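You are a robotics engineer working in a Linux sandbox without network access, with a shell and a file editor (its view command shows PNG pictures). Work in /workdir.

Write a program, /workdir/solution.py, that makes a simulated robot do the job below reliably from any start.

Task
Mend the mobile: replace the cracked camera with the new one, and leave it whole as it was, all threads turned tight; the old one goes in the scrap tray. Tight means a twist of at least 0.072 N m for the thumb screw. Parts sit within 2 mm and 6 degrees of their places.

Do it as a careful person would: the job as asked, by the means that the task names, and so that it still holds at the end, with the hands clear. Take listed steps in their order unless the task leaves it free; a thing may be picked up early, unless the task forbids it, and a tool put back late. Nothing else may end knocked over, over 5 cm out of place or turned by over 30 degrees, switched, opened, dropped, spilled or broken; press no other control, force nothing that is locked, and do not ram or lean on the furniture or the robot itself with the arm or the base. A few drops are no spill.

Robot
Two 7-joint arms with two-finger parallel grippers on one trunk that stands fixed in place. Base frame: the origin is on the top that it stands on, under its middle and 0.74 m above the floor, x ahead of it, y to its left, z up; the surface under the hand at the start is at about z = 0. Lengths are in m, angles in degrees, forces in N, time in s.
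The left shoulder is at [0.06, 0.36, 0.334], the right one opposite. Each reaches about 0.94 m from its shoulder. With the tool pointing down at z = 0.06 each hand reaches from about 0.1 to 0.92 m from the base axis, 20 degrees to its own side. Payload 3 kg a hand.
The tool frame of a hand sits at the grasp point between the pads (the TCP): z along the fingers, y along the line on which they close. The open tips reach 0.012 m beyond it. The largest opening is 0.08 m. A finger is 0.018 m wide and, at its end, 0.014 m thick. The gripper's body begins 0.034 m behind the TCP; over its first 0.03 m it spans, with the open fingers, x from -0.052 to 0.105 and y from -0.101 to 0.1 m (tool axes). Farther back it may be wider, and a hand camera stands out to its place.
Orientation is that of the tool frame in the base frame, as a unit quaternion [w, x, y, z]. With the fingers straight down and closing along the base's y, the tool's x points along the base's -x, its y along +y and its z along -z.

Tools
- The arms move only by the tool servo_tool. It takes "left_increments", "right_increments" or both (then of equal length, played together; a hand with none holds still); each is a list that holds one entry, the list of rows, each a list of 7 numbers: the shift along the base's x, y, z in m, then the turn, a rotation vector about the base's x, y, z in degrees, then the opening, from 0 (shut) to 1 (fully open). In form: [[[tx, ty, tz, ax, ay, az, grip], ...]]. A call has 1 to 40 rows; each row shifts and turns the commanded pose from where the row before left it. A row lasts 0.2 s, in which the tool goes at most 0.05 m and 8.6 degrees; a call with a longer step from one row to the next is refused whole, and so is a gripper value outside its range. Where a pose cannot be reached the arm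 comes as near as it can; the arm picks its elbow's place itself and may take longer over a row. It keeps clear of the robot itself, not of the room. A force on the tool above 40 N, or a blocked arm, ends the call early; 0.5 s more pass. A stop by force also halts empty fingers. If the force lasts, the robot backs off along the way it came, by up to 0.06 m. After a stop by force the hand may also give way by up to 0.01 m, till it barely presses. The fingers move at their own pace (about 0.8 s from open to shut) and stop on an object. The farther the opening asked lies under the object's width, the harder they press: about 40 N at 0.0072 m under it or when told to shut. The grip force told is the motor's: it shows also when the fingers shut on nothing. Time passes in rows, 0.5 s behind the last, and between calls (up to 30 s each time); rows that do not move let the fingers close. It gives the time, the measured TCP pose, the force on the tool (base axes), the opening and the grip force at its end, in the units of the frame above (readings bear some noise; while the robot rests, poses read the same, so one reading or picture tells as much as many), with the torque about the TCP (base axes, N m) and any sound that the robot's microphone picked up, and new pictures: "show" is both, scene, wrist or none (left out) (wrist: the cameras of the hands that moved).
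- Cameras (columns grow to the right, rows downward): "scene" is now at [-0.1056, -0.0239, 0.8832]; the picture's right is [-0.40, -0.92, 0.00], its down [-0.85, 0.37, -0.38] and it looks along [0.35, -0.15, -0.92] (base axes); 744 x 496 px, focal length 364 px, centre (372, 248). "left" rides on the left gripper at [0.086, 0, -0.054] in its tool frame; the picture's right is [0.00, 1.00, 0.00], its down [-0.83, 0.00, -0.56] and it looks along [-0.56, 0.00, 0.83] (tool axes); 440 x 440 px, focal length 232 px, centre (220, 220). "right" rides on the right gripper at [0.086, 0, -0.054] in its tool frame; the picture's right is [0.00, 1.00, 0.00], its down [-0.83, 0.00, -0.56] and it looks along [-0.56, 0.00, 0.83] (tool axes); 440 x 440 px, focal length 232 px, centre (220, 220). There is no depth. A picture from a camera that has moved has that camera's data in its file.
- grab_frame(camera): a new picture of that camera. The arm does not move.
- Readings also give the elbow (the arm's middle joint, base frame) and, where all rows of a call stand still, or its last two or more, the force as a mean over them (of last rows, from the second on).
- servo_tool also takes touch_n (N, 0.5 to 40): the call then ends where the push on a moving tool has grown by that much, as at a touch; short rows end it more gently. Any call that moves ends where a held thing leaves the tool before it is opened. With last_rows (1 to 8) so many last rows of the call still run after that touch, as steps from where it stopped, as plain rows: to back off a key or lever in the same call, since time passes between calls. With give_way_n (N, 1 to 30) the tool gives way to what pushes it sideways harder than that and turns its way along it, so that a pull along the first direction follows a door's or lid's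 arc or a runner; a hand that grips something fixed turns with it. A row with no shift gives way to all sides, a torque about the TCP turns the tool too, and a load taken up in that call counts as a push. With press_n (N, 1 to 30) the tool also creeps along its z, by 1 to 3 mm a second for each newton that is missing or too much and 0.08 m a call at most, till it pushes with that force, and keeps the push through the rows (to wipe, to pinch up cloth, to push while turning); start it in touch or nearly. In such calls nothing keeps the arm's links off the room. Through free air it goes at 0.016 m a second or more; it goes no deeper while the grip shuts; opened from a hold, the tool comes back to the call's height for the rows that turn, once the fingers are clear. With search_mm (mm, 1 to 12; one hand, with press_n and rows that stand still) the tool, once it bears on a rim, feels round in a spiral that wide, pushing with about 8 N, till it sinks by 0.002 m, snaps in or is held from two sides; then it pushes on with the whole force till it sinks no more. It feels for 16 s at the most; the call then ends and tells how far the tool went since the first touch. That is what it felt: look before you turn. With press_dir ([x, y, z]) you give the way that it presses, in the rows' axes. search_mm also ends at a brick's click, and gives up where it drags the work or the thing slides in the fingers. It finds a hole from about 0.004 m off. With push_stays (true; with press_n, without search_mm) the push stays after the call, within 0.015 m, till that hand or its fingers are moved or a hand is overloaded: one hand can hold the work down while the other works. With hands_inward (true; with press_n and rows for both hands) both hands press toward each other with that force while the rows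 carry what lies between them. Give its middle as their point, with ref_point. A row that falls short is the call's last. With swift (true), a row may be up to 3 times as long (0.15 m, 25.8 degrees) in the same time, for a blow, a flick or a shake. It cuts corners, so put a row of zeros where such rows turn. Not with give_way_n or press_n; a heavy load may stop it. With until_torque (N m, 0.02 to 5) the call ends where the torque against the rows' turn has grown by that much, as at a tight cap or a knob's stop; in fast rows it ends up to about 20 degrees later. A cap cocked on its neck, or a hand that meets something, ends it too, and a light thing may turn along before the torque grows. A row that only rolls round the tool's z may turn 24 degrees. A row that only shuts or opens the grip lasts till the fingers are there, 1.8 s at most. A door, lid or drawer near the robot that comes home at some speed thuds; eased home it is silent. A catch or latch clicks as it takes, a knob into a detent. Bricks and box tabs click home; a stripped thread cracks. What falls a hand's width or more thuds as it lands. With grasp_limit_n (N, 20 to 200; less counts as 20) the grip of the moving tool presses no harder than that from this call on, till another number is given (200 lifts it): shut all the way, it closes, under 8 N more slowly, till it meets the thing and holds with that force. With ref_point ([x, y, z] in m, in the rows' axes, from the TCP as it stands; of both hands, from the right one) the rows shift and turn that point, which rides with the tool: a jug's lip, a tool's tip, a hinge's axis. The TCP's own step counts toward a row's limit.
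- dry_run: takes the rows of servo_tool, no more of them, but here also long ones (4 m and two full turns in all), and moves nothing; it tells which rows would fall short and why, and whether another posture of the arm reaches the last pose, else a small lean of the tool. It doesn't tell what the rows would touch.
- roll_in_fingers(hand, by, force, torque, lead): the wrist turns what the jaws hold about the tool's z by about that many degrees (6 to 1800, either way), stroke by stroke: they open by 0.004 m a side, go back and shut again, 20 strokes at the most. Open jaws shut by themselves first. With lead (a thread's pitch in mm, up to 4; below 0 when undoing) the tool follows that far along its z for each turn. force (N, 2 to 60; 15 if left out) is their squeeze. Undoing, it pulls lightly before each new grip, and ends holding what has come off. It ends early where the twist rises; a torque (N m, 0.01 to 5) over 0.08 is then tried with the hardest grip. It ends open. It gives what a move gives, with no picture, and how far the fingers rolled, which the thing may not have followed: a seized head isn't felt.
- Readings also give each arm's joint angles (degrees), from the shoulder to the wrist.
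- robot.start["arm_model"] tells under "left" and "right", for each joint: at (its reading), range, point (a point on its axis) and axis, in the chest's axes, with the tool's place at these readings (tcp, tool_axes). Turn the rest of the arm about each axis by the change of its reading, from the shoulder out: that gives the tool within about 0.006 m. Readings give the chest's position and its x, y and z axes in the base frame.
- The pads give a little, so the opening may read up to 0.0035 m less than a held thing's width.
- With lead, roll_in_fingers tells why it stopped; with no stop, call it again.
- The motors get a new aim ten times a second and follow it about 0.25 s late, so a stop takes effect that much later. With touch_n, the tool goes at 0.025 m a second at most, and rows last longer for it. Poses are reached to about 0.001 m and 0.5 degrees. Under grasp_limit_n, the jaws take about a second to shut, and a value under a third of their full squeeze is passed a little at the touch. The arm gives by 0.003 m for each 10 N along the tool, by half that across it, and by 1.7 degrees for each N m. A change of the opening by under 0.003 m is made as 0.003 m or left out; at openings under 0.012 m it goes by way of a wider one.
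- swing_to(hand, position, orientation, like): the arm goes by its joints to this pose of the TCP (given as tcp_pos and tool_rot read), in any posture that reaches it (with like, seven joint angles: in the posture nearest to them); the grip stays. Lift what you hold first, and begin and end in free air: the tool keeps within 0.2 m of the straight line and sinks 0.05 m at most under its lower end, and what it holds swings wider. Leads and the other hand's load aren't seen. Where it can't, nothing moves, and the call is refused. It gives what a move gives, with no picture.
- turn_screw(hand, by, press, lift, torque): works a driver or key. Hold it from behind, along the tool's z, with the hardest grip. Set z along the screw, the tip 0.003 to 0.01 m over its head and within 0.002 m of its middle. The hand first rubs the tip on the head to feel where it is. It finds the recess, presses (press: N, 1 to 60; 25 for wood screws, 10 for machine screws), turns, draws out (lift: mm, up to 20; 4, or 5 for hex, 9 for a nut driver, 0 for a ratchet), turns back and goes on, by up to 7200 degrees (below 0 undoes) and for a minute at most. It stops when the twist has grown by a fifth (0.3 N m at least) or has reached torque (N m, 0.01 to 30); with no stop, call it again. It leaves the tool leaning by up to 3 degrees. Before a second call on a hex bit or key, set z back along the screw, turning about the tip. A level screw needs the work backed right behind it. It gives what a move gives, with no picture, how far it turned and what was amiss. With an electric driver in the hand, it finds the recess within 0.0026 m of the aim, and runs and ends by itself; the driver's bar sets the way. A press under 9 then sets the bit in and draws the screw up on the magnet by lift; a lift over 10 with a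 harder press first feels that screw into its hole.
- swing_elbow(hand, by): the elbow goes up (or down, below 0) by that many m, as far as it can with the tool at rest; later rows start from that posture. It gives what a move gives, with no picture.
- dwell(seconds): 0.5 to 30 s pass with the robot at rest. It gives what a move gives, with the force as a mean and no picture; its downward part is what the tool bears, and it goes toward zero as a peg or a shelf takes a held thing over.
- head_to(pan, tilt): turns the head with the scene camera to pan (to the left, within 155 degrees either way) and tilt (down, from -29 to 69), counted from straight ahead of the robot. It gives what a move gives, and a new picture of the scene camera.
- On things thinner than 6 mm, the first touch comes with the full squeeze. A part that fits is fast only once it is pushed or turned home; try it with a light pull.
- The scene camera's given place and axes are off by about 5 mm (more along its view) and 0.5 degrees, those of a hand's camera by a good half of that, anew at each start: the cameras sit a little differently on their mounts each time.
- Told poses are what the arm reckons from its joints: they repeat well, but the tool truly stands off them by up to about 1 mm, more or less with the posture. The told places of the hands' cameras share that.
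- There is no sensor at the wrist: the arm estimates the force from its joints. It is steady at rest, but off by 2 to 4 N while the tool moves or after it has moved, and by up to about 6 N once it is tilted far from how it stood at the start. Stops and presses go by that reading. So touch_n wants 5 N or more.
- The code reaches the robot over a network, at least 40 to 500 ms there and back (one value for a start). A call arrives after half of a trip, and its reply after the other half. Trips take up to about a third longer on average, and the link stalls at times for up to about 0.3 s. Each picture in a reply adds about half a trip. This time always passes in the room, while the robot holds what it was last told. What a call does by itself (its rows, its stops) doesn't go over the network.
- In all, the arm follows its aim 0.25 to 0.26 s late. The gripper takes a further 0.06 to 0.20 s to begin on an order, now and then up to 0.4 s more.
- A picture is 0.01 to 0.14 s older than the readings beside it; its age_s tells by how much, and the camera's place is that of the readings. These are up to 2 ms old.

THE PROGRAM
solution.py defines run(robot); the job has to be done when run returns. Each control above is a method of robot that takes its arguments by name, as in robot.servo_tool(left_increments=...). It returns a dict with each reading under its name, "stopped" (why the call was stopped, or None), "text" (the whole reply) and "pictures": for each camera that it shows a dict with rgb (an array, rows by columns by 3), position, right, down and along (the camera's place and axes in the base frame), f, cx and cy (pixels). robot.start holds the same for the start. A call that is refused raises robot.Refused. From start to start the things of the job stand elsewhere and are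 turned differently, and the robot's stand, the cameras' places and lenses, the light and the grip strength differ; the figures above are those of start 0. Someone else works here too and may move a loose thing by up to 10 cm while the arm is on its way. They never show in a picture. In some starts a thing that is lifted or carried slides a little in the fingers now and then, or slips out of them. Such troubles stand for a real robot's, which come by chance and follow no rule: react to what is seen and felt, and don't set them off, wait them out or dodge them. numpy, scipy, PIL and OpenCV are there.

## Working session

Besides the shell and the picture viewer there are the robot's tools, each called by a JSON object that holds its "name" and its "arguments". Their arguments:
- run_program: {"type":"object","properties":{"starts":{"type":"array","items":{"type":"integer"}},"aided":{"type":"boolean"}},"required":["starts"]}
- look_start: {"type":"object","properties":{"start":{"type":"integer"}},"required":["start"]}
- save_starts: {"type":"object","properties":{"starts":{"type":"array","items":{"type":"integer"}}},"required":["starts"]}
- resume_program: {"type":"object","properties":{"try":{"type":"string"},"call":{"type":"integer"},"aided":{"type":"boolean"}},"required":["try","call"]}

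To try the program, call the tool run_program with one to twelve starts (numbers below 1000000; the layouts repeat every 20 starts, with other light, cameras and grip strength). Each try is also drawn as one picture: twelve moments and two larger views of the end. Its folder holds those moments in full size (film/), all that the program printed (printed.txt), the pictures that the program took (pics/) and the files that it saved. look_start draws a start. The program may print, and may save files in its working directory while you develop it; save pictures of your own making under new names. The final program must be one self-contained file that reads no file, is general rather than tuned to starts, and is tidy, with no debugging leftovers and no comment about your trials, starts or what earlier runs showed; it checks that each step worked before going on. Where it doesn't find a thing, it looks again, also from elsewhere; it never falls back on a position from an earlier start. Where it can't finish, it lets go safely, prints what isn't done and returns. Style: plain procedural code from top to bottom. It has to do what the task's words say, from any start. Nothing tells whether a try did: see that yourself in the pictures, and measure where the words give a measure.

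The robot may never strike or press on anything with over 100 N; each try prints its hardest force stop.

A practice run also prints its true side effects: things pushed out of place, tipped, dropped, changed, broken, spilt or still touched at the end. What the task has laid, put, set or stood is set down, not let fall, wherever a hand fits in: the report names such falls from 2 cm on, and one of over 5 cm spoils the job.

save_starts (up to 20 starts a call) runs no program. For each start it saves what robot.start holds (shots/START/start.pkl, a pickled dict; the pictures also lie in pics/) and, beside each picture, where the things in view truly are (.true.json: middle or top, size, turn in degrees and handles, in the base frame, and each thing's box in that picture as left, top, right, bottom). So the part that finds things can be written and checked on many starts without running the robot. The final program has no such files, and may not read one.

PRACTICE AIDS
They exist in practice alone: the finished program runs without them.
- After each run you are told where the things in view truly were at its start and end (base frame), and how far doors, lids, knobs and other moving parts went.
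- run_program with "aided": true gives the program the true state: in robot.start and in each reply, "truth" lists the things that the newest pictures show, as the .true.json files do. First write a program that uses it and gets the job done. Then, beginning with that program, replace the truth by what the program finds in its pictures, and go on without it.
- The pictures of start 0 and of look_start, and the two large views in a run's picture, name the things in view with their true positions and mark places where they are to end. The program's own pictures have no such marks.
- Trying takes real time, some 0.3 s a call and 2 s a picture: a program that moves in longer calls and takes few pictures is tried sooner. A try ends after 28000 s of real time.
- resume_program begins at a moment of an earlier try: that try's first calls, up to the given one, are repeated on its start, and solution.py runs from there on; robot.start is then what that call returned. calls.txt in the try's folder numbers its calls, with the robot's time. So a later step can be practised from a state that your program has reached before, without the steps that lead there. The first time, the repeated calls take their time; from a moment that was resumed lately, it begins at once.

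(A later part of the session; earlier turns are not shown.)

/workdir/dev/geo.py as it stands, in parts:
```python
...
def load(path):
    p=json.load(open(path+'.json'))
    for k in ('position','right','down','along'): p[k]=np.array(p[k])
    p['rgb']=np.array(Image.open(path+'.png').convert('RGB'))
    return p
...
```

View /workdir/runs/013_start0/film.png

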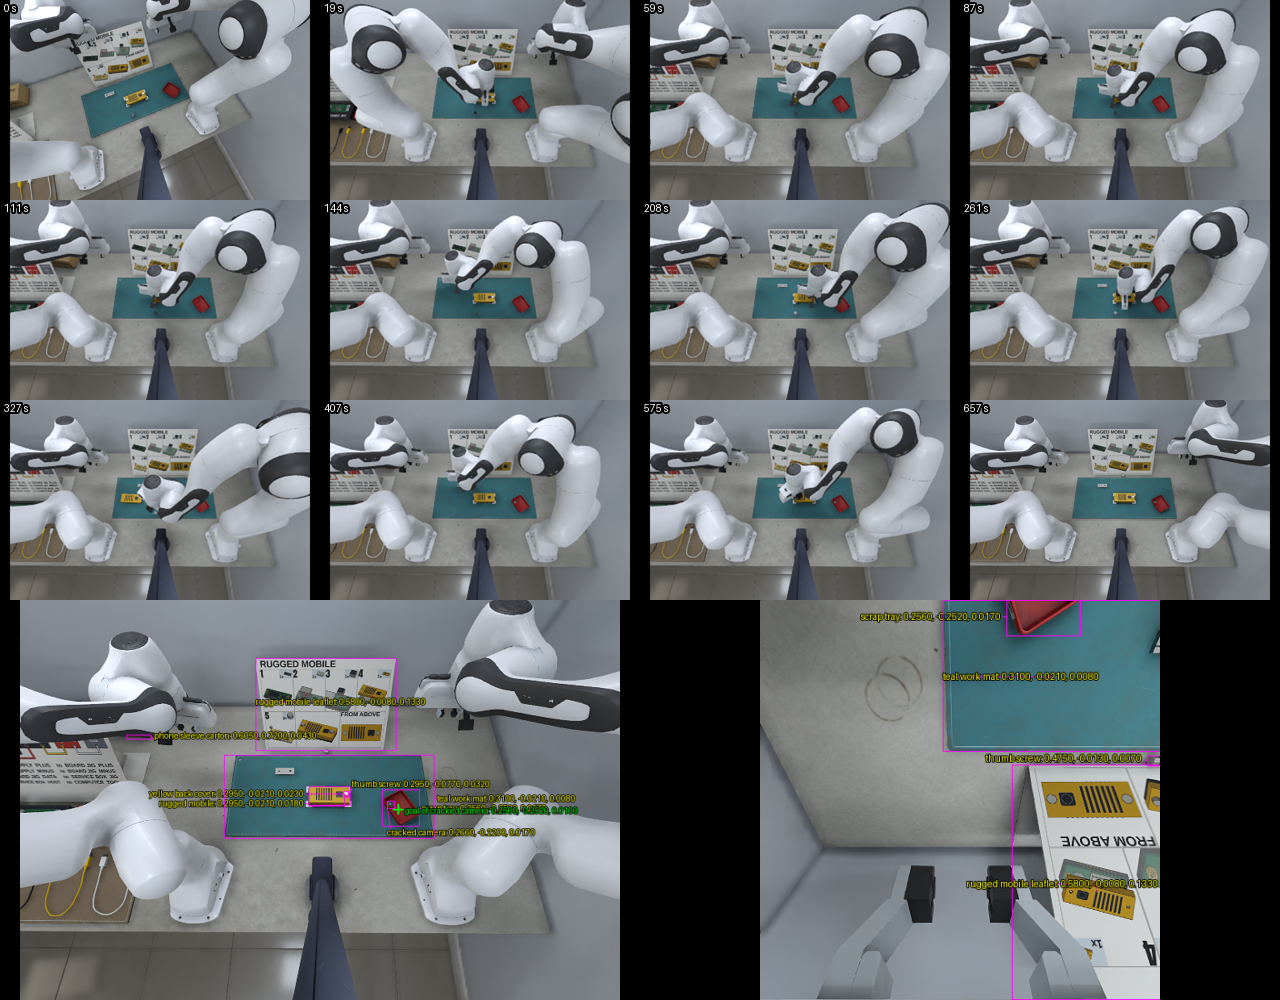

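```bash
cd /workdir && awk '!/^       /{n++} n>=136 && (!/^       / || /thumb|new camera|yellow/)' runs/013_start0/printed.txt | sed 's/stopped in row/SIR/; s/rot \[[^]]*\]//; s/J \[[^]]*\]//' | cut -c1-150 | awk '/^       /{if(seen[$2 $1 NR]==0){k=$0; if(k in last){next} last[k]=1}} {print}' | head -190
```

```text
rise r t 342.0 [0.1899, 0.034, 0.0609] err [-2.1 -2.   0.9]  F [-0.3, -0.6, -1.7] w 0.0171 23.2  
look cube lifted r t 343.2 [0.19, 0.034, 0.0608] err [-2.  -2.   0.8]  F [-0.2, -0.4, -1.6] w 0.0171 23.2  
       new camera [0.19, 0.034, 0.05] -38.0 0 [0.044, 0.057]
       yellow back cover [0.291, 0.195, 0.015] -92.0 0 [0.006, 0.023]
       thumb screw [0.39, 0.149, 0.016] 169.0 0 [0.007, 0.024]
       thumb screw [0.389, 0.111, 0.016] -148.0 0 [0.007, 0.024]
go r t 345.8 [0.2935, -0.0551, 0.0604] err [-1.5 -1.8  0.4]  F [-1.8, 1.6, 0.5] w 0.0171 23.6  
look over pocket r t 347.1 [0.2933, -0.0549, 0.0604] err [-1.7 -1.6  0.4]  F [-1.7, 1.6, 0.5] w 0.0171 23.3  
       new camera [0.293, -0.055, 0.05] -90.0 0 [0.043, 0.057]
rise r t 348.4 [0.293, -0.056, 0.0475] err [-2.  -2.7  0.5]  F [-0.7, 0.5, -0.3] w 0.0171 23.0  
look over pocket low r t 349.7 [0.293, -0.0558, 0.0477] err [-2.  -2.5  0.7]  F [-0.6, 0.6, 0.0] w 0.0171 23.6  
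       new camera [0.293, -0.056, 0.037] -90.0 0 [0.031, 0.044]
rise r t 351.2 [0.2931, -0.0555, 0.0383] err [-1.9 -2.2  0.3]  F [0.0, -1.2, 0.5] w 0.0171 23.3  
look at pocket r t 352.5 [0.2931, -0.0556, 0.0385] err [-1.9 -2.3  0.5]  F [-0.2, -1.1, 0.6] w 0.0171 23.4  
       new camera [0.293, -0.056, 0.028] -90.0 0 [0.022, 0.035]
rise r t 355.1 [0.2937, -0.0552, 0.0349] err [-1.3 -1.9  0. ]  F [0.1, -1.4, 0.4] w 0.0171 23.7  SIR 7 (right hand): the force on the tool changed by 
look in pocket r t 356.3 [0.2928, -0.0552, 0.0353] err [-2.2 -1.9  0.4]  F [2.0, -1.4, 0.6] w 0.0171 23.4  
       new camera [0.293, -0.056, 0.025] -90.0 0 [0.018, 0.031]
grip r t 357.9 [0.2926, -0.0552, 0.0353] err [-2.4 -1.9  0.4]  F [0.5, -1.4, 0.0] w 0.0322 0.0  
rise r t 359.2 [0.2927, -0.0561, 0.0752] err [-2.3 -2.8  0.2]  F [0.5, 0.0, -1.2] w 0.0322 0.1  
look seated r t 360.5 [0.2927, -0.0558, 0.075] err [-2.3 -2.5  0. ]  F [0.4, -0.1, -1.3] w 0.0322 0.0  
       new camera [0.295, -0.054, 0.022] -90.0 0 [0.015, 0.028]
go r t 363.0 [0.2835, 0.1932, 0.1201] err [-1.5 -1.8  0.1]  F [-0.5, -1.4, -1.0] w 0.0798 0.0  
rise r t 364.4 [0.2835, 0.1927, 0.0747] err [-1.5 -2.3 -0.3]  F [0.4, -0.5, 0.4] w 0.0798 0.2  
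look cover parked r t 365.6 [0.2836, 0.1926, 0.075] err [-1.4 -2.4  0. ]  F [0.6, -0.5, 0.4] w 0.0798 0.0  
go r t 367.2 [0.2891, 0.1933, 0.0504] err [-1.9 -1.7  0.4]  F [0.6, -1.6, -0.8] w 0.0798 0.0  
rise r t 368.5 [0.2895, 0.1934, 0.0223] err [-1.5 -1.6  0.3]  F [-0.1, -1.5, -0.6] w 0.0798 0.0  
grip r t 370.5 [0.2894, 0.193, 0.0221] err [-1.6 -2.   0.1]  F [0.1, -1.7, -0.9] w 0.0577 24.0  
look cover gripped r t 371.7 [0.2894, 0.193, 0.0221] err [-1.6 -2.   0.1]  F [0.2, -1.6, -0.8] w 0.0577 24.3  
       yellow back cover [0.29, 0.195, 0.015] -92.0 0 [0.006, 0.023]
rise r t 373.7 [0.2894, 0.1925, 0.06] err [-1.6 -2.5  0. ]  F [1.3, -0.7, -2.5] w 0.0577 23.8  
look cover lifted r t 375.0 [0.2893, 0.1927, 0.0599] err [-1.7 -2.3 -0.1]  F [1.3, -0.7, -2.4] w 0.0577 24.1  
       yellow back cover [0.29, 0.194, 0.052] -92.0 0 [0.044, 0.061]
go r t 377.4 [0.2938, -0.0217, 0.0599] err [-1.2 -1.7 -0.1]  F [0.0, -0.4, -1.5] w 0.0577 24.0  
look cover over phone r t 378.7 [0.2938, -0.0215, 0.0598] err [-1.2 -1.5 -0.2]  F [-0.4, -0.7, -1.4] w 0.0577 24.1  
       yellow back cover [0.294, -0.02, 0.052] -90.0 0 [0.044, 0.061]
rise r t 380.2 [0.2935, -0.0223, 0.0472] err [-1.5 -2.3  0.2]  F [1.2, 0.0, 0.0] w 0.0577 24.4  
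rise r t 385.0 [0.2942, -0.0221, 0.0311] err [-0.8 -2.1  0. ]  F [-0.1, -1.0, 0.5] w 0.0577 23.9  SIR 20 (right hand): the force on the tool changed b
look cover on r t 386.3 [0.2938, -0.0221, 0.0312] err [-1.2 -2.1  0.1]  F [2.9, -0.6, -1.1] w 0.0577 23.8  
       new camera [0.294, -0.054, 0.022] -90.0 0 [0.015, 0.028]
       yellow back cover [0.294, -0.02, 0.024] -90.0 0 [0.015, 0.032]
grip r t 388.1 [0.2937, -0.0221, 0.0311] err [-1.3 -2.1  0. ]  F [0.8, -0.4, -1.2] w 0.0794 0.0  
rise r t 389.4 [0.2934, -0.0223, 0.0743] err [-1.6 -2.3 -0.7]  F [-0.4, -0.8, -1.5] w 0.0794 0.0  
look cover closed r t 390.7 [0.2933, -0.0221, 0.0742] err [-1.7 -2.1 -0.8]  F [-0.3, -0.8, -1.4] w 0.0794 0.0  
go r t 394.2 [0.389, 0.1083, 0.0745] err [-1.5 -1.7 -0.5]  F [0.3, -0.8, -0.4] w 0.0241 0.1  
look rest r t 395.5 [0.3891, 0.1082, 0.0747] err [-1.4 -1.8 -0.3]  F [0.3, -1.0, -0.5] w 0.0241 0.1  
rise r t 397.1 [0.3897, 0.1079, 0.0498] err [-0.8 -2.1 -0.2]  F [0.9, 0.7, 0.5] w 0.0241 0.0  
look rest low r t 398.3 [0.3897, 0.1077, 0.05] err [-0.8 -2.3  0. ]  F [0.8, 0.9, 0.3] w 0.0241 0.1  
rise r t 400.1 [0.3897, 0.1085, 0.0281] err [-0.8 -1.5  0.1]  F [0.9, -0.3, 0.8] w 0.0241 0.0  
look rest between r t 401.3 [0.3898, 0.1084, 0.0283] err [-0.7 -1.6  0.3]  F [0.8, -0.3, 0.9] w 0.0241 0.0  
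grip r t 403.2 [0.3894, 0.1103, 0.0289] err [-1.1  0.3  0.9]  F [2.1, 3.4, 0.5] w 0.0143 21.6  
look screw gripped r t 404.5 [0.3894, 0.1103, 0.0289] err [-1.1  0.3  0.9]  F [2.0, 3.4, 0.4] w 0.0143 21.8  
       thumb screw [0.389, 0.11, 0.016] -147.0 1 [0.007, 0.024]
rise r t 407.1 [0.3889, 0.1082, 0.0631] err [-1.6 -1.8 -0.9]  F [0.8, -0.2, -2.5] w 0.0143 22.0  
look screw lifted r t 408.3 [0.389, 0.1082, 0.063] err [-1.5 -1.8 -1. ]  F [0.7, -0.1, -2.4] w 0.0143 21.5  
       yellow back cover [0.294, -0.021, 0.024] -90.0 0 [0.015, 0.032]
       thumb screw [0.391, 0.149, 0.016] 169.0 0 [0.007, 0.024]
       thumb screw [0.389, 0.108, 0.049] -147.0 3 [0.04, 0.058]
go r t 410.7 [0.2936, -0.0785, 0.0636] err [-1.4 -3.  -0.4]  F [2.0, 0.9, -1.0] w 0.0143 21.4  
look over hole r t 412.0 [0.2942, -0.0773, 0.0636] err [-0.8 -1.8 -0.4]  F [1.5, -0.1, -0.6] w 0.0143 21.6  
       thumb screw [0.294, -0.078, 0.05] -146.0 3 [0.041, 0.059]
go r t 415.2 [0.2942, -0.077, 0.0635] err [-0.8 -1.5 -0.5]  F [0.8, -0.8, -0.3] w 0.0143 21.9  
look over hole r t 416.5 [0.294, -0.077, 0.0635] err [-1.  -1.5 -0.5]  F [0.7, -0.8, -0.5] w 0.0143 22.0  
       thumb screw [0.294, -0.078, 0.05] 69.0 3 [0.041, 0.059]
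rise r t 418.1 [0.2945, -0.0772, 0.0579] err [-0.5 -1.7 -0.1]  F [0.2, -1.3, 1.2] w 0.0143 21.2  
rise r t 420.7 [0.2942, -0.0772, 0.05] err [-0.8 -1.7  0. ]  F [-0.3, -1.0, 2.2] w 0.0143 21.8  SIR 9 (right hand): the force on the tool changed by a
look in hole r t 421.9 [0.2942, -0.0772, 0.05] err [-0.8 -1.7  0. ]  F [-0.1, -1.0, 1.6] w 0.0143 21.8  
       new camera [0.295, -0.055, 0.022] -91.0 0 [0.015, 0.028]
       yellow back cover [0.295, -0.022, 0.024] -90.0 0 [0.015, 0.032]
       thumb screw [0.295, -0.077, 0.037] 69.0 0 [0.028, 0.045]
do up r t 427.9 [0.2939, -0.0776, 0.0502] err [-1.1 -2.1  0.6]  F [0.2, -0.4, -1.0] w 0.0241 0.1  
look turning r t 429.2 [0.2939, -0.0774, 0.0503] err [-1.1 -1.9  0.7]  F [-0.3, -0.3, -1.3] w 0.0241 0.1  
       thumb screw [0.295, -0.077, 0.036] -156.0 0 [0.028, 0.045]
do up r t 435.6 [0.2941, -0.0774, 0.0494] err [-0.9 -1.9  0.3]  F [0.3, -0.1, -1.4] w 0.0241 0.1  
look turning r t 436.8 [0.2943, -0.0774, 0.0495] err [-0.7 -1.9  0.4]  F [0.3, -0.1, -1.3] w 0.0241 0.0  
       new camera [0.294, -0.055, 0.022] -91.0 0 [0.015, 0.028]
       yellow back cover [0.294, -0.022, 0.024] -90.0 0 [0.015, 0.032]
       thumb screw [0.294, -0.077, 0.036] -18.0 0 [0.027, 0.044]
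do up r t 443.1 [0.294, -0.0773, 0.0499] err [-1.  -1.8  1.2]  F [0.6, -0.3, -0.3] w 0.0241 0.1  
look turning r t 444.4 [0.2938, -0.0772, 0.05] err [-1.2 -1.7  1.3]  F [0.5, -0.5, 0.0] w 0.0241 0.1  
       thumb screw [0.295, -0.077, 0.035] 118.0 0 [0.027, 0.044]
do up r t 450.8 [0.2939, -0.0773, 0.0502] err [-1.1 -1.8  2. ]  F [-0.4, -1.7, -0.5] w 0.0241 0.1  
do up r t 457.0 [0.294, -0.0777, 0.05] err [-1.  -2.2  2.2]  F [1.4, -0.9, -1.0] w 0.0238 0.0  
do up r t 462.9 [0.2937, -0.0777, 0.0504] err [-1.3 -2.2  3. ]  F [0.2, -1.3, -1.7] w 0.0241 0.1  
look turning r t 464.2 [0.2939, -0.0776, 0.0503] err [-1.1 -2.1  2.9]  F [0.0, -1.3, -1.5] w 0.0241 0.1  
       thumb screw [0.294, -0.077, 0.034] 179.0 0 [0.026, 0.043]
do up r t 470.6 [0.2939, -0.0775, 0.0494] err [-1.1 -2.   2.5]  F [-0.2, 0.6, -0.7] w 0.0241 0.0  
do up r t 476.5 [0.294, -0.077, 0.0501] err [-1.  -1.5  3.6]  F [1.3, -1.6, -0.6] w 0.0241 0.0  
do up r t 482.5 [0.2937, -0.0773, 0.0493] err [-1.3 -1.8  3.2]  F [-1.7, 0.2, -0.4] w 0.0241 0.0  
look turning r t 483.8 [0.2938, -0.0771, 0.0495] err [-1.2 -1.6  3.4]  F [-1.9, 0.4, -0.2] w 0.0241 0.1  
       thumb screw [0.294, -0.077, 0.033] -131.0 0 [0.024, 0.041]
do up r t 490.1 [0.294, -0.0777, 0.05] err [-1.  -2.2  4.4]  F [-0.4, -0.3, -1.0] w 0.0241 0.1  
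look turning r t 491.4 [0.2942, -0.0778, 0.05] err [-0.8 -2.3  4.4]  F [-0.3, -0.4, -1.2] w 0.0241 0.1  
       yellow back cover [0.295, -0.022, 0.023] -90.0 0 [0.015, 0.032]
       thumb screw [0.295, -0.077, 0.032] 74.0 0 [0.024, 0.041]
do up r t 497.7 [0.2942, -0.0775, 0.0505] err [-0.8 -2.   4.9]  F [0.9, -0.7, -0.2] w 0.0241 0.1  
look turning r t 499.0 [0.2943, -0.0775, 0.0505] err [-0.7 -2.   4.9]  F [0.9, -0.6, -0.5] w 0.0241 0.0  
       new camera [0.296, -0.055, 0.022] -91.0 0 [0.015, 0.028]
       yellow back cover [0.296, -0.022, 0.023] -90.0 0 [0.015, 0.032]
       thumb screw [0.296, -0.077, 0.032] 72.0 0 [0.024, 0.041]
do up r t 505.3 [0.2938, -0.0776, 0.0502] err [-1.2 -2.1  4.6]  F [0.4, 0.1, -1.2] w 0.0241 0.1  
look turning r t 506.6 [0.2939, -0.0777, 0.0502] err [-1.1 -2.2  4.6]  F [0.3, 0.3, -1.1] w 0.0241 0.0  
       yellow back cover [0.294, -0.022, 0.023] -90.0 0 [0.015, 0.032]
       thumb screw [0.295, -0.077, 0.032] 71.0 0 [0.024, 0.041]
roll r t 516.4 [0.2948, -0.0768, 0.0497] err [-0.2 -1.3  4.1]  F [-1.2, -1.6, -1.4] w 0.0241 0.0  
    >> fingers rolled: 90.0
    >> strokes: 2
look tight r t 517.7 [0.2948, -0.0768, 0.0497] err [0. 0. 0.]  F [-1.4, -1.4, -1.6] w 0.0241 0.1  
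       yellow back cover [0.295, -0.022, 0.023] -91.0 0 [0.015, 0.032]
       thumb screw [0.295, -0.077, 0.032] 70.0 0 [0.024, 0.041]
rise r t 519.2 [0.2953, -0.0764, 0.0752] err [0.5 0.4 0.2]  F [0.0, -1.0, -2.0] w 0.0241 0.0  
look done r t 520.5 [0.2952, -0.0764, 0.0751] err [0.4 0.4 0.1]  F [0.1, -1.0, -1.8] w 0.0241 0.1  
go r t 525.0 [0.3912, 0.1505, 0.0756] err [0.7 0.5 0.6]  F [0.2, -2.5, -0.4] w 0.0241 0.1  
look rest r t 526.2 [0.3909, 0.1505, 0.0752] err [0.4 0.5 0.2]  F [0.6, -2.4, -0.3] w 0.0241 0.0  
rise r t 527.7 [0.3908, 0.1507, 0.05] err [0.3 0.7 0. ]  F [0.9, -1.2, 0.6] w 0.0241 0.0  
look rest low r t 529.0 [0.3908, 0.1506, 0.0502] err [0.3 0.6 0.2]  F [0.9, -1.2, 0.5] w 0.0241 0.0  
rise r t 530.7 [0.3912, 0.1506, 0.0282] err [0.7 0.6 0.2]  F [-0.3, -0.6, 1.2] w 0.0241 0.0  
look rest between r t 532.0 [0.3911, 0.1505, 0.0284] err [0.6 0.5 0.4]  F [-0.2, -0.5, 1.1] w 0.0241 0.1  
grip r t 533.9 [0.3915, 0.1493, 0.0286] err [ 1.  -0.7  0.6]  F [-1.3, -3.1, 1.4] w 0.0143 21.2  
look screw gripped r t 535.2 [0.3915, 0.1493, 0.0286] err [ 1.  -0.7  0.6]  F [-1.4, -2.8, 1.4] w 0.0143 21.2  
       thumb screw [0.391, 0.149, 0.016] 169.0 1 [0.007, 0.024]
rise r t 537.7 [0.391, 0.1509, 0.0637] err [ 0.5  0.9 -0.3]  F [-0.2, -0.6, -2.5] w 0.0143 21.3  
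look screw lifted r t 539.0 [0.3909, 0.1509, 0.0635] err [ 0.4  0.9 -0.5]  F [-0.3, -0.5, -2.3] w 0.0143 21.7  
       thumb screw [0.39, 0.15, 0.051] 169.0 1 [0.042, 0.059]
go r t 540.9 [0.2953, 0.036, 0.0636] err [ 0.3  0.5 -0.4]  F [0.8, 0.0, 0.8] w 0.0143 22.0  
look over hole r t 542.2 [0.2957, 0.0365, 0.0636] err [ 0.7  1.  -0.4]  F [0.6, -0.1, 1.0] w 0.0143 21.6  
       thumb screw [0.295, 0.036, 0.051] 169.0 1 [0.042, 0.059]
go r t 545.7 [0.2957, 0.0363, 0.0643] err [0.7 0.8 0.3]  F [0.0, 0.2, -1.0] w 0.0143 21.8  
look over hole r t 547.0 [0.2956, 0.0363, 0.0642] err [0.6 0.8 0.2]  F [0.1, 0.2, -1.3] w 0.0143 21.8  
       thumb screw [0.296, 0.037, 0.052] 24.0 1 [0.043, 0.06]
rise r t 548.5 [0.2953, 0.0365, 0.0576] err [ 0.3  1.  -0.4]  F [0.4, 0.0, 0.9] w 0.0143 21.5  
rise r t 550.9 [0.2953, 0.0365, 0.0533] err [0.3 1.  0. ]  F [0.0, -0.1, 1.8] w 0.0143 22.0  SIR 8 (right hand): the force on the tool changed by as m
look in hole r t 552.2 [0.2954, 0.0365, 0.0533] err [0.4 1.  0. ]  F [0.2, 0.5, 1.2] w 0.0143 21.4  
       thumb screw [0.296, 0.037, 0.04] 24.0 1 [0.032, 0.049]
do up r t 558.1 [0.2954, 0.036, 0.053] err [0.4 0.5 0.1]  F [-1.0, -0.3, -1.0] w 0.0241 0.0  
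look turning r t 559.4 [0.2954, 0.0361, 0.053] err [0.4 0.6 0.1]  F [-1.2, -0.1, -0.8] w 0.0241 0.1  
       new camera [0.295, -0.054, 0.022] -91.0 0 [0.015, 0.028]
       yellow back cover [0.295, -0.021, 0.023] -90.0 0 [0.015, 0.032]
       thumb screw [0.475, -0.013, 0.007] -180.0 90 [-0.001, 0.016]
do up r t 566.3 [0.2957, 0.0362, 0.0531] err [0.7 0.7 0.7]  F [-0.3, -0.1, 0.3] w 0.0241 0.1  
look turning r t 567.6 [0.2956, 0.0363, 0.0531] err [0.6 0.8 0.7]  F [-0.7, -0.1, 0.3] w 0.0241 0.0  
do up r t 574.1 [0.2964, 0.0357, 0.0532] err [1.4 0.2 1.2]  F [-0.7, -0.3, -1.3] w 0.0241 0.0  
look turning r t 575.4 [0.2959, 0.0361, 0.0533] err [0.9 0.6 1.3]  F [-1.0, -0.8, -1.1] w 0.0241 0.0  
do up r t 581.9 [0.2955, 0.0366, 0.0531] err [0.5 1.1 1.6]  F [0.3, -0.9, -0.8] w 0.0241 0.1  
do up r t 588.1 [0.2952, 0.0364, 0.0535] err [0.2 0.9 2.4]  F [-1.1, -0.6, -0.5] w 0.0241 0.2  
do up r t 594.4 [0.295, 0.0362, 0.0528] err [0.  0.7 2.1]  F [0.6, -1.3, -0.3] w 0.0241 0.2  
look turning r t 595.7 [0.2953, 0.0365, 0.0532] err [0.3 1.  2.5]  F [0.3, -1.6, -0.4] w 0.0241 0.2  
do up r t 602.5 [0.2952, 0.0361, 0.053] err [0.2 0.6 2.8]  F [-0.6, -0.3, -0.6] w 0.0241 0.0  
do up r t 608.9 [0.2964, 0.0358, 0.0532] err [1.4 0.3 3.4]  F [0.4, 0.0, -0.8] w 0.0241 0.0  
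do up r t 615.2 [0.2961, 0.0364, 0.0534] err [1.1 0.9 4. ]  F [-0.3, -0.4, 0.4] w 0.0241 0.1  
look turning r t 616.5 [0.296, 0.0363, 0.0533] err [1.  0.8 3.9]  F [-0.2, -0.3, 0.2] w 0.0241 0.1  
do up r t 623.3 [0.2953, 0.0363, 0.0537] err [0.3 0.8 4.8]  F [-1.1, -0.8, -1.5] w 0.0241 0.0  
look turning r t 624.5 [0.2953, 0.0361, 0.0535] err [0.3 0.6 4.6]  F [-0.6, -0.8, -1.6] w 0.0241 0.0  
do up r t 631.4 [0.2958, 0.0363, 0.0532] err [0.8 0.8 4.7]  F [-0.3, -0.6, 0.1] w 0.0241 0.1  
look turning r t 632.7 [0.2955, 0.0362, 0.0531] err [0.5 0.7 4.6]  F [-0.5, -0.6, 0.1] w 0.0241 0.0  
do up r t 639.6 [0.2958, 0.0361, 0.0533] err [0.8 0.6 5.3]  F [-0.5, 0.2, -1.2] w 0.0241 0.1  
look turning r t 640.9 [0.2955, 0.036, 0.0532] err [0.5 0.5 5.2]  F [-0.7, 0.0, -1.1] w 0.0241 0.1  
roll r t 644.4 [0.2955, 0.0361, 0.0531] err [0.5 0.6 5.1]  F [-0.6, 0.1, -1.0] w 0.0 23.5  the jaws are shut, and hold nothing
    >> fingers rolled: 0.0
    >> strokes: 0
look tight r t 645.7 [0.2955, 0.0361, 0.0531] err [0. 0. 0.]  F [-0.6, 0.1, -1.0] w 0.0 23.5  
rise r t 647.3 [0.2954, 0.0362, 0.0754] err [-0.1  0.1  0.4]  F [1.1, -1.3, -1.6] w 0.0241 0.0  
look done r t 648.5 [0.2952, 0.0364, 0.0752] err [-0.3  0.3  0.2]  F [1.0, -1.3, -1.5] w 0.0241 0.1  
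rise r t 650.4 [0.2953, 0.036, 0.1593] err [-0.2 -0.1 -0.7]  F [0.2, -1.4, 0.1] w 0.0241 0.2  
go r t 656.5 [0.4196, -0.3308, 0.2785] err [-0.4 -0.8 -1.5]  F [-1.3, 0.3, -0.7] w 0.0241 0.0  
```

```bash
cd /workdir && ls -l --time-style=full-iso runs/013_start0/pics/*.png | awk '{print $7, $9}' | sed 's#runs/013_start0/pics/##' | awk '{printf "%s %s | ", substr($1,1,8), $2} NR%6==0{print ""}'; ls -l --time-style=full-iso runs/013_start0 | head
```

```text
00:00:00 000_left.png | 00:00:00 000_right.png | 00:00:00 000_scene.png | 00:00:00 006_scene.png | 00:00:00 009_left.png | 00:00:00 013_left.png | 
00:00:00 017_left.png | 00:00:00 020_left.png | 00:00:00 024_left.png | 00:00:00 030_right.png | 00:00:00 034_right.png | 00:00:00 038_right.png | 
00:00:00 041_right.png | 00:00:00 045_right.png | 00:00:00 049_right.png | 00:00:00 052_right.png | 00:00:00 076_right.png | 00:00:00 079_right.png | 
00:00:00 083_right.png | 00:00:00 086_right.png | 00:00:00 090_right.png | 00:00:00 094_right.png | 00:00:00 098_right.png | 00:00:00 101_right.png | 
00:00:00 105_right.png | 00:00:00 124_right.png | 00:00:00 127_right.png | 00:00:00 131_right.png | 00:00:00 134_right.png | 00:00:00 137_right.png | 
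00:00:00 142_right.png | 00:00:00 145_right.png | 00:00:00 148_right.png | 00:00:00 151_right.png | 00:00:00 155_right.png | 00:00:00 158_right.png | 
00:00:00 161_right.png | 00:00:00 168_right.png | 00:00:00 174_left.png | 00:00:00 178_left.png | 00:00:00 181_left.png | 00:00:00 184_left.png | 
00:00:00 187_left.png | 00:00:00 192_left.png | 00:00:00 199_left.png | 00:00:00 205_right.png | 00:00:00 208_right.png | 00:00:00 211_right.png | 
00:00:00 214_right.png | 00:00:00 217_right.png | 00:00:00 220_right.png | 00:00:00 224_right.png | 00:00:00 227_right.png | 00:00:00 230_right.png | 
00:00:00 233_right.png | 00:00:00 237_right.png | 00:00:00 242_right.png | 00:00:00 247_right.png | 00:00:00 250_right.png | 00:00:00 253_right.png | 
00:00:00 258_right.png | 00:00:00 262_right.png | 00:00:00 265_right.png | 00:00:00 268_right.png | 00:00:00 271_right.png | 00:00:00 274_right.png | 
00:00:00 278_right.png | 00:00:00 281_right.png | 00:00:00 284_right.png | 00:00:00 288_right.png | 00:00:00 292_right.png | 00:00:00 295_right.png | 
00:00:00 298_right.png | 00:00:00 304_right.png | 00:00:00 310_right.png | 00:00:00 313_right.png | 00:00:00 316_right.png | 00:00:00 319_right.png | 
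00:00:00 323_right.png | 00:00:00 326_right.png | 00:00:00 329_right.png | 00:00:00 332_right.png | 00:00:00 335_right.png | 00:00:00 338_right.png | 
00:00:00 341_right.png | 00:00:00 344_right.png | 00:00:00 348_right.png | 00:00:00 352_right.png | 00:00:00 355_right.png | 00:00:00 358_right.png | 
00:00:00 362_right.png | 00:00:00 367_right.png | 00:00:00 373_right.png | 00:00:00 376_right.png | 00:00:00 379_right.png | 00:00:00 382_right.png | 
00:00:00 386_right.png | 00:00:00 389_right.png | total 56088
-rw-r--r-- 1 agent agent     7286 1970-01-01 00:00:00.000000000 +0000 calls.txt
drwxr-xr-x 2 agent agent     4096 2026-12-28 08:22:24.470499929 +0000 film
-rw-r--r-- 1 agent agent  1396997 1970-01-01 00:00:00.000000000 +0000 film.png
-rw-r--r-- 1 agent agent 55913989 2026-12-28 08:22:00.262501016 +0000 log.pkl
drwxr-xr-x 2 agent agent    12288 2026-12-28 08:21:46.477164404 +0000 pics
-rw-r--r-- 1 agent agent    80745 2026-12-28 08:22:00.183245000 +0000 printed.txt
-rw-r--r-- 1 agent agent     8996 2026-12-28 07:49:15.238497487 +0000 solution.py
```

```bash
cd /workdir && cat > dev/logm.py <<'E'
import pickle,sys,numpy as np
from PIL import Image, ImageDraw
def sheet(L,idx,out='dev/m.png',cols=4,scale=1.0,crop=None):
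    ims=[]
    for i in idx:
        e=L[i]; im=Image.fromarray(np.asarray(e['pic']['rgb']).astype(np.uint8))
        if crop: im=im.crop(crop)
        im=im.resize((int(im.width*scale),int(im.height*scale)),Image.BICUBIC)
        ImageDraw.Draw(im).text((3,3),'%d %s %s %s'%(i,e['tag'],e['hand'][0],e.get('pos')),fill=(255,255,0)); ims.append(im)
    w=max(i.width for i in ims);h=max(i.height for i in ims)
    M=Image.new('RGB',(w*cols,h*((len(ims)+cols-1)//cols)))
    for k,i in enumerate(ims): M.paste(i,((k%cols)*w,(k//cols)*h))
    M.save(out)
if __name__=='__main__':
    import argparse
    a=argparse.ArgumentParser();a.add_argument('log');a.add_argument('idx',nargs='*',type=int);a.add_argument('-c',type=int,default=4);a.add_argument('-s',type=float,default=1);a.add_argument('--crop',default=None)
    a=a.parse_args(); L=pickle.load(open(a.log,'rb'))
    if not a.idx: print(' | '.join('%d %s'%(i,e['tag']) for i,e in enumerate(L)))
    else: sheet(L,a.idx,cols=a.c,scale=a.s,crop=tuple(map(int,a.crop.split(','))) if a.crop else None)
E
python3 dev/logm.py runs/013_start0/log.pkl; python3 dev/logm.py runs/013_start0/log.pkl 6 7 8 9 11 12 14 15 16 17 18 19
```

```text
0 scene | 1 high | 2 calib | 3 calib | 4 calib | 5 calib | 6 high | 7 calib | 8 calib | 9 calib | 10 calib | 11 screw | 12 screw low | 13 screw undone | 14 screw gripped | 15 screw lifted | 16 over rest | 17 over rest low | 18 parked | 19 rest | 20 screw | 21 screw low | 22 screw undone | 23 screw gripped | 24 screw lifted | 25 over rest | 26 over rest low | 27 parked | 28 rest | 29 cover | 30 cover low | 31 cover gripped | 32 cover lifted | 33 cover carried | 34 cover parked | 35 open | 36 open low | 37 old low | 38 old gripped | 39 old lifted | 40 tray | 41 scrapped | 42 cube high | 43 cube | 44 cube low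 | 45 cube between | 46 cube gripped | 47 cube lifted | 48 over pocket | 49 over pocket low | 50 at pocket | 51 in pocket | 52 seated | 53 cover parked | 54 cover gripped | 55 cover lifted | 56 cover over phone | 57 cover on | 58 cover closed | 59 rest | 60 rest low | 61 rest between | 62 screw gripped | 63 screw lifted | 64 over hole | 65 over hole | 66 in hole | 67 turning | 68 turning | 69 turning | 70 turning | 71 turning | 72 turning | 73 turning | 74 turning | 75 tight | 76 done | 77 rest | 78 rest low | 79 rest between | 80 screw gripped | 81 screw lifted | 82 over hole | 83 over hole | 84 in hole | 85 turning | 86 turning | 87 turning | 88 turning | 89 turning | 90 turning | 91 turning | 92 turning | 93 tight | 94 done
```

View /workdir/dev/m.png

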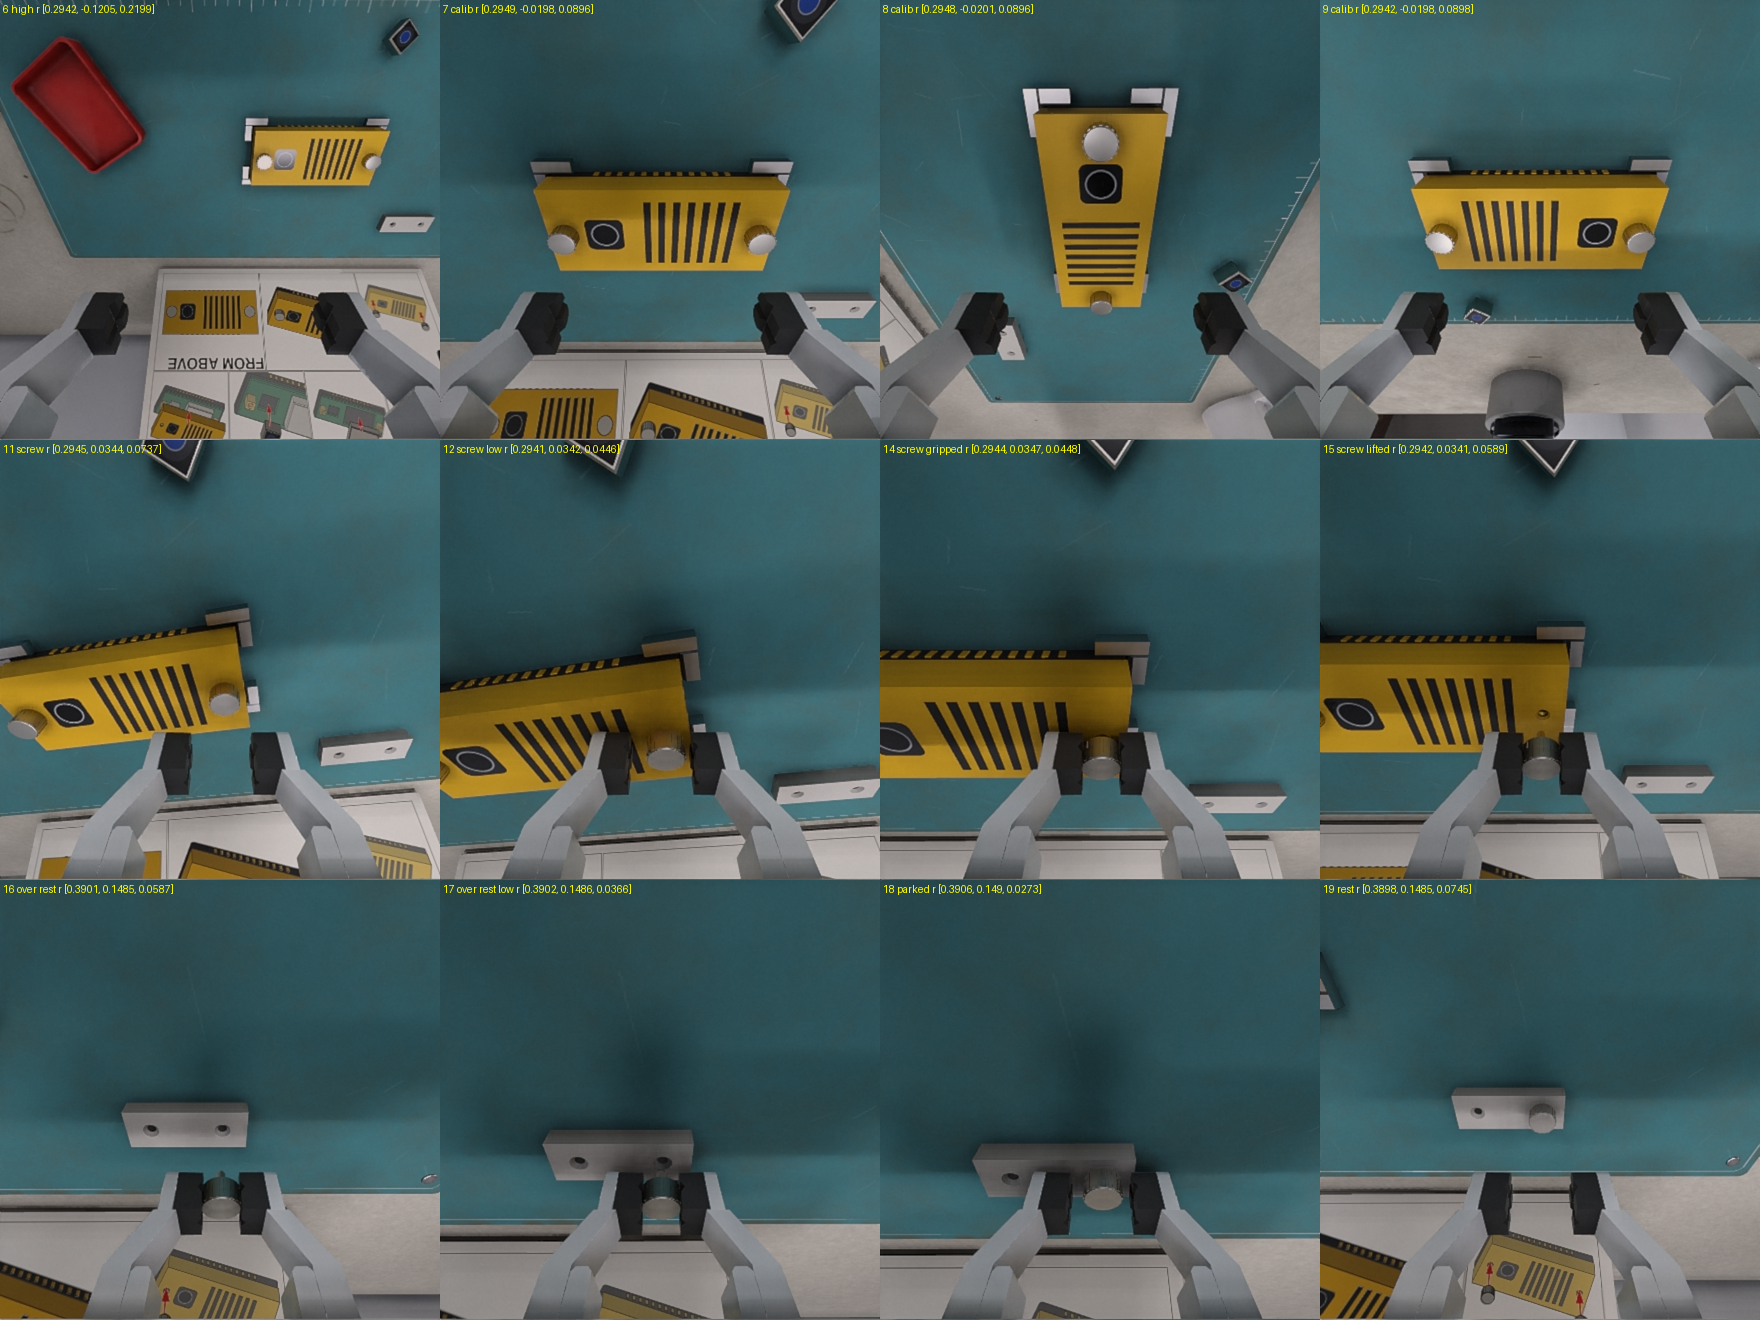

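```bash
cd /workdir && python3 dev/logm.py runs/013_start0/log.pkl 29 32 34 35 36 39 40 42 43 47 48 49 52 55 56 58
```

```text
(no output)
```

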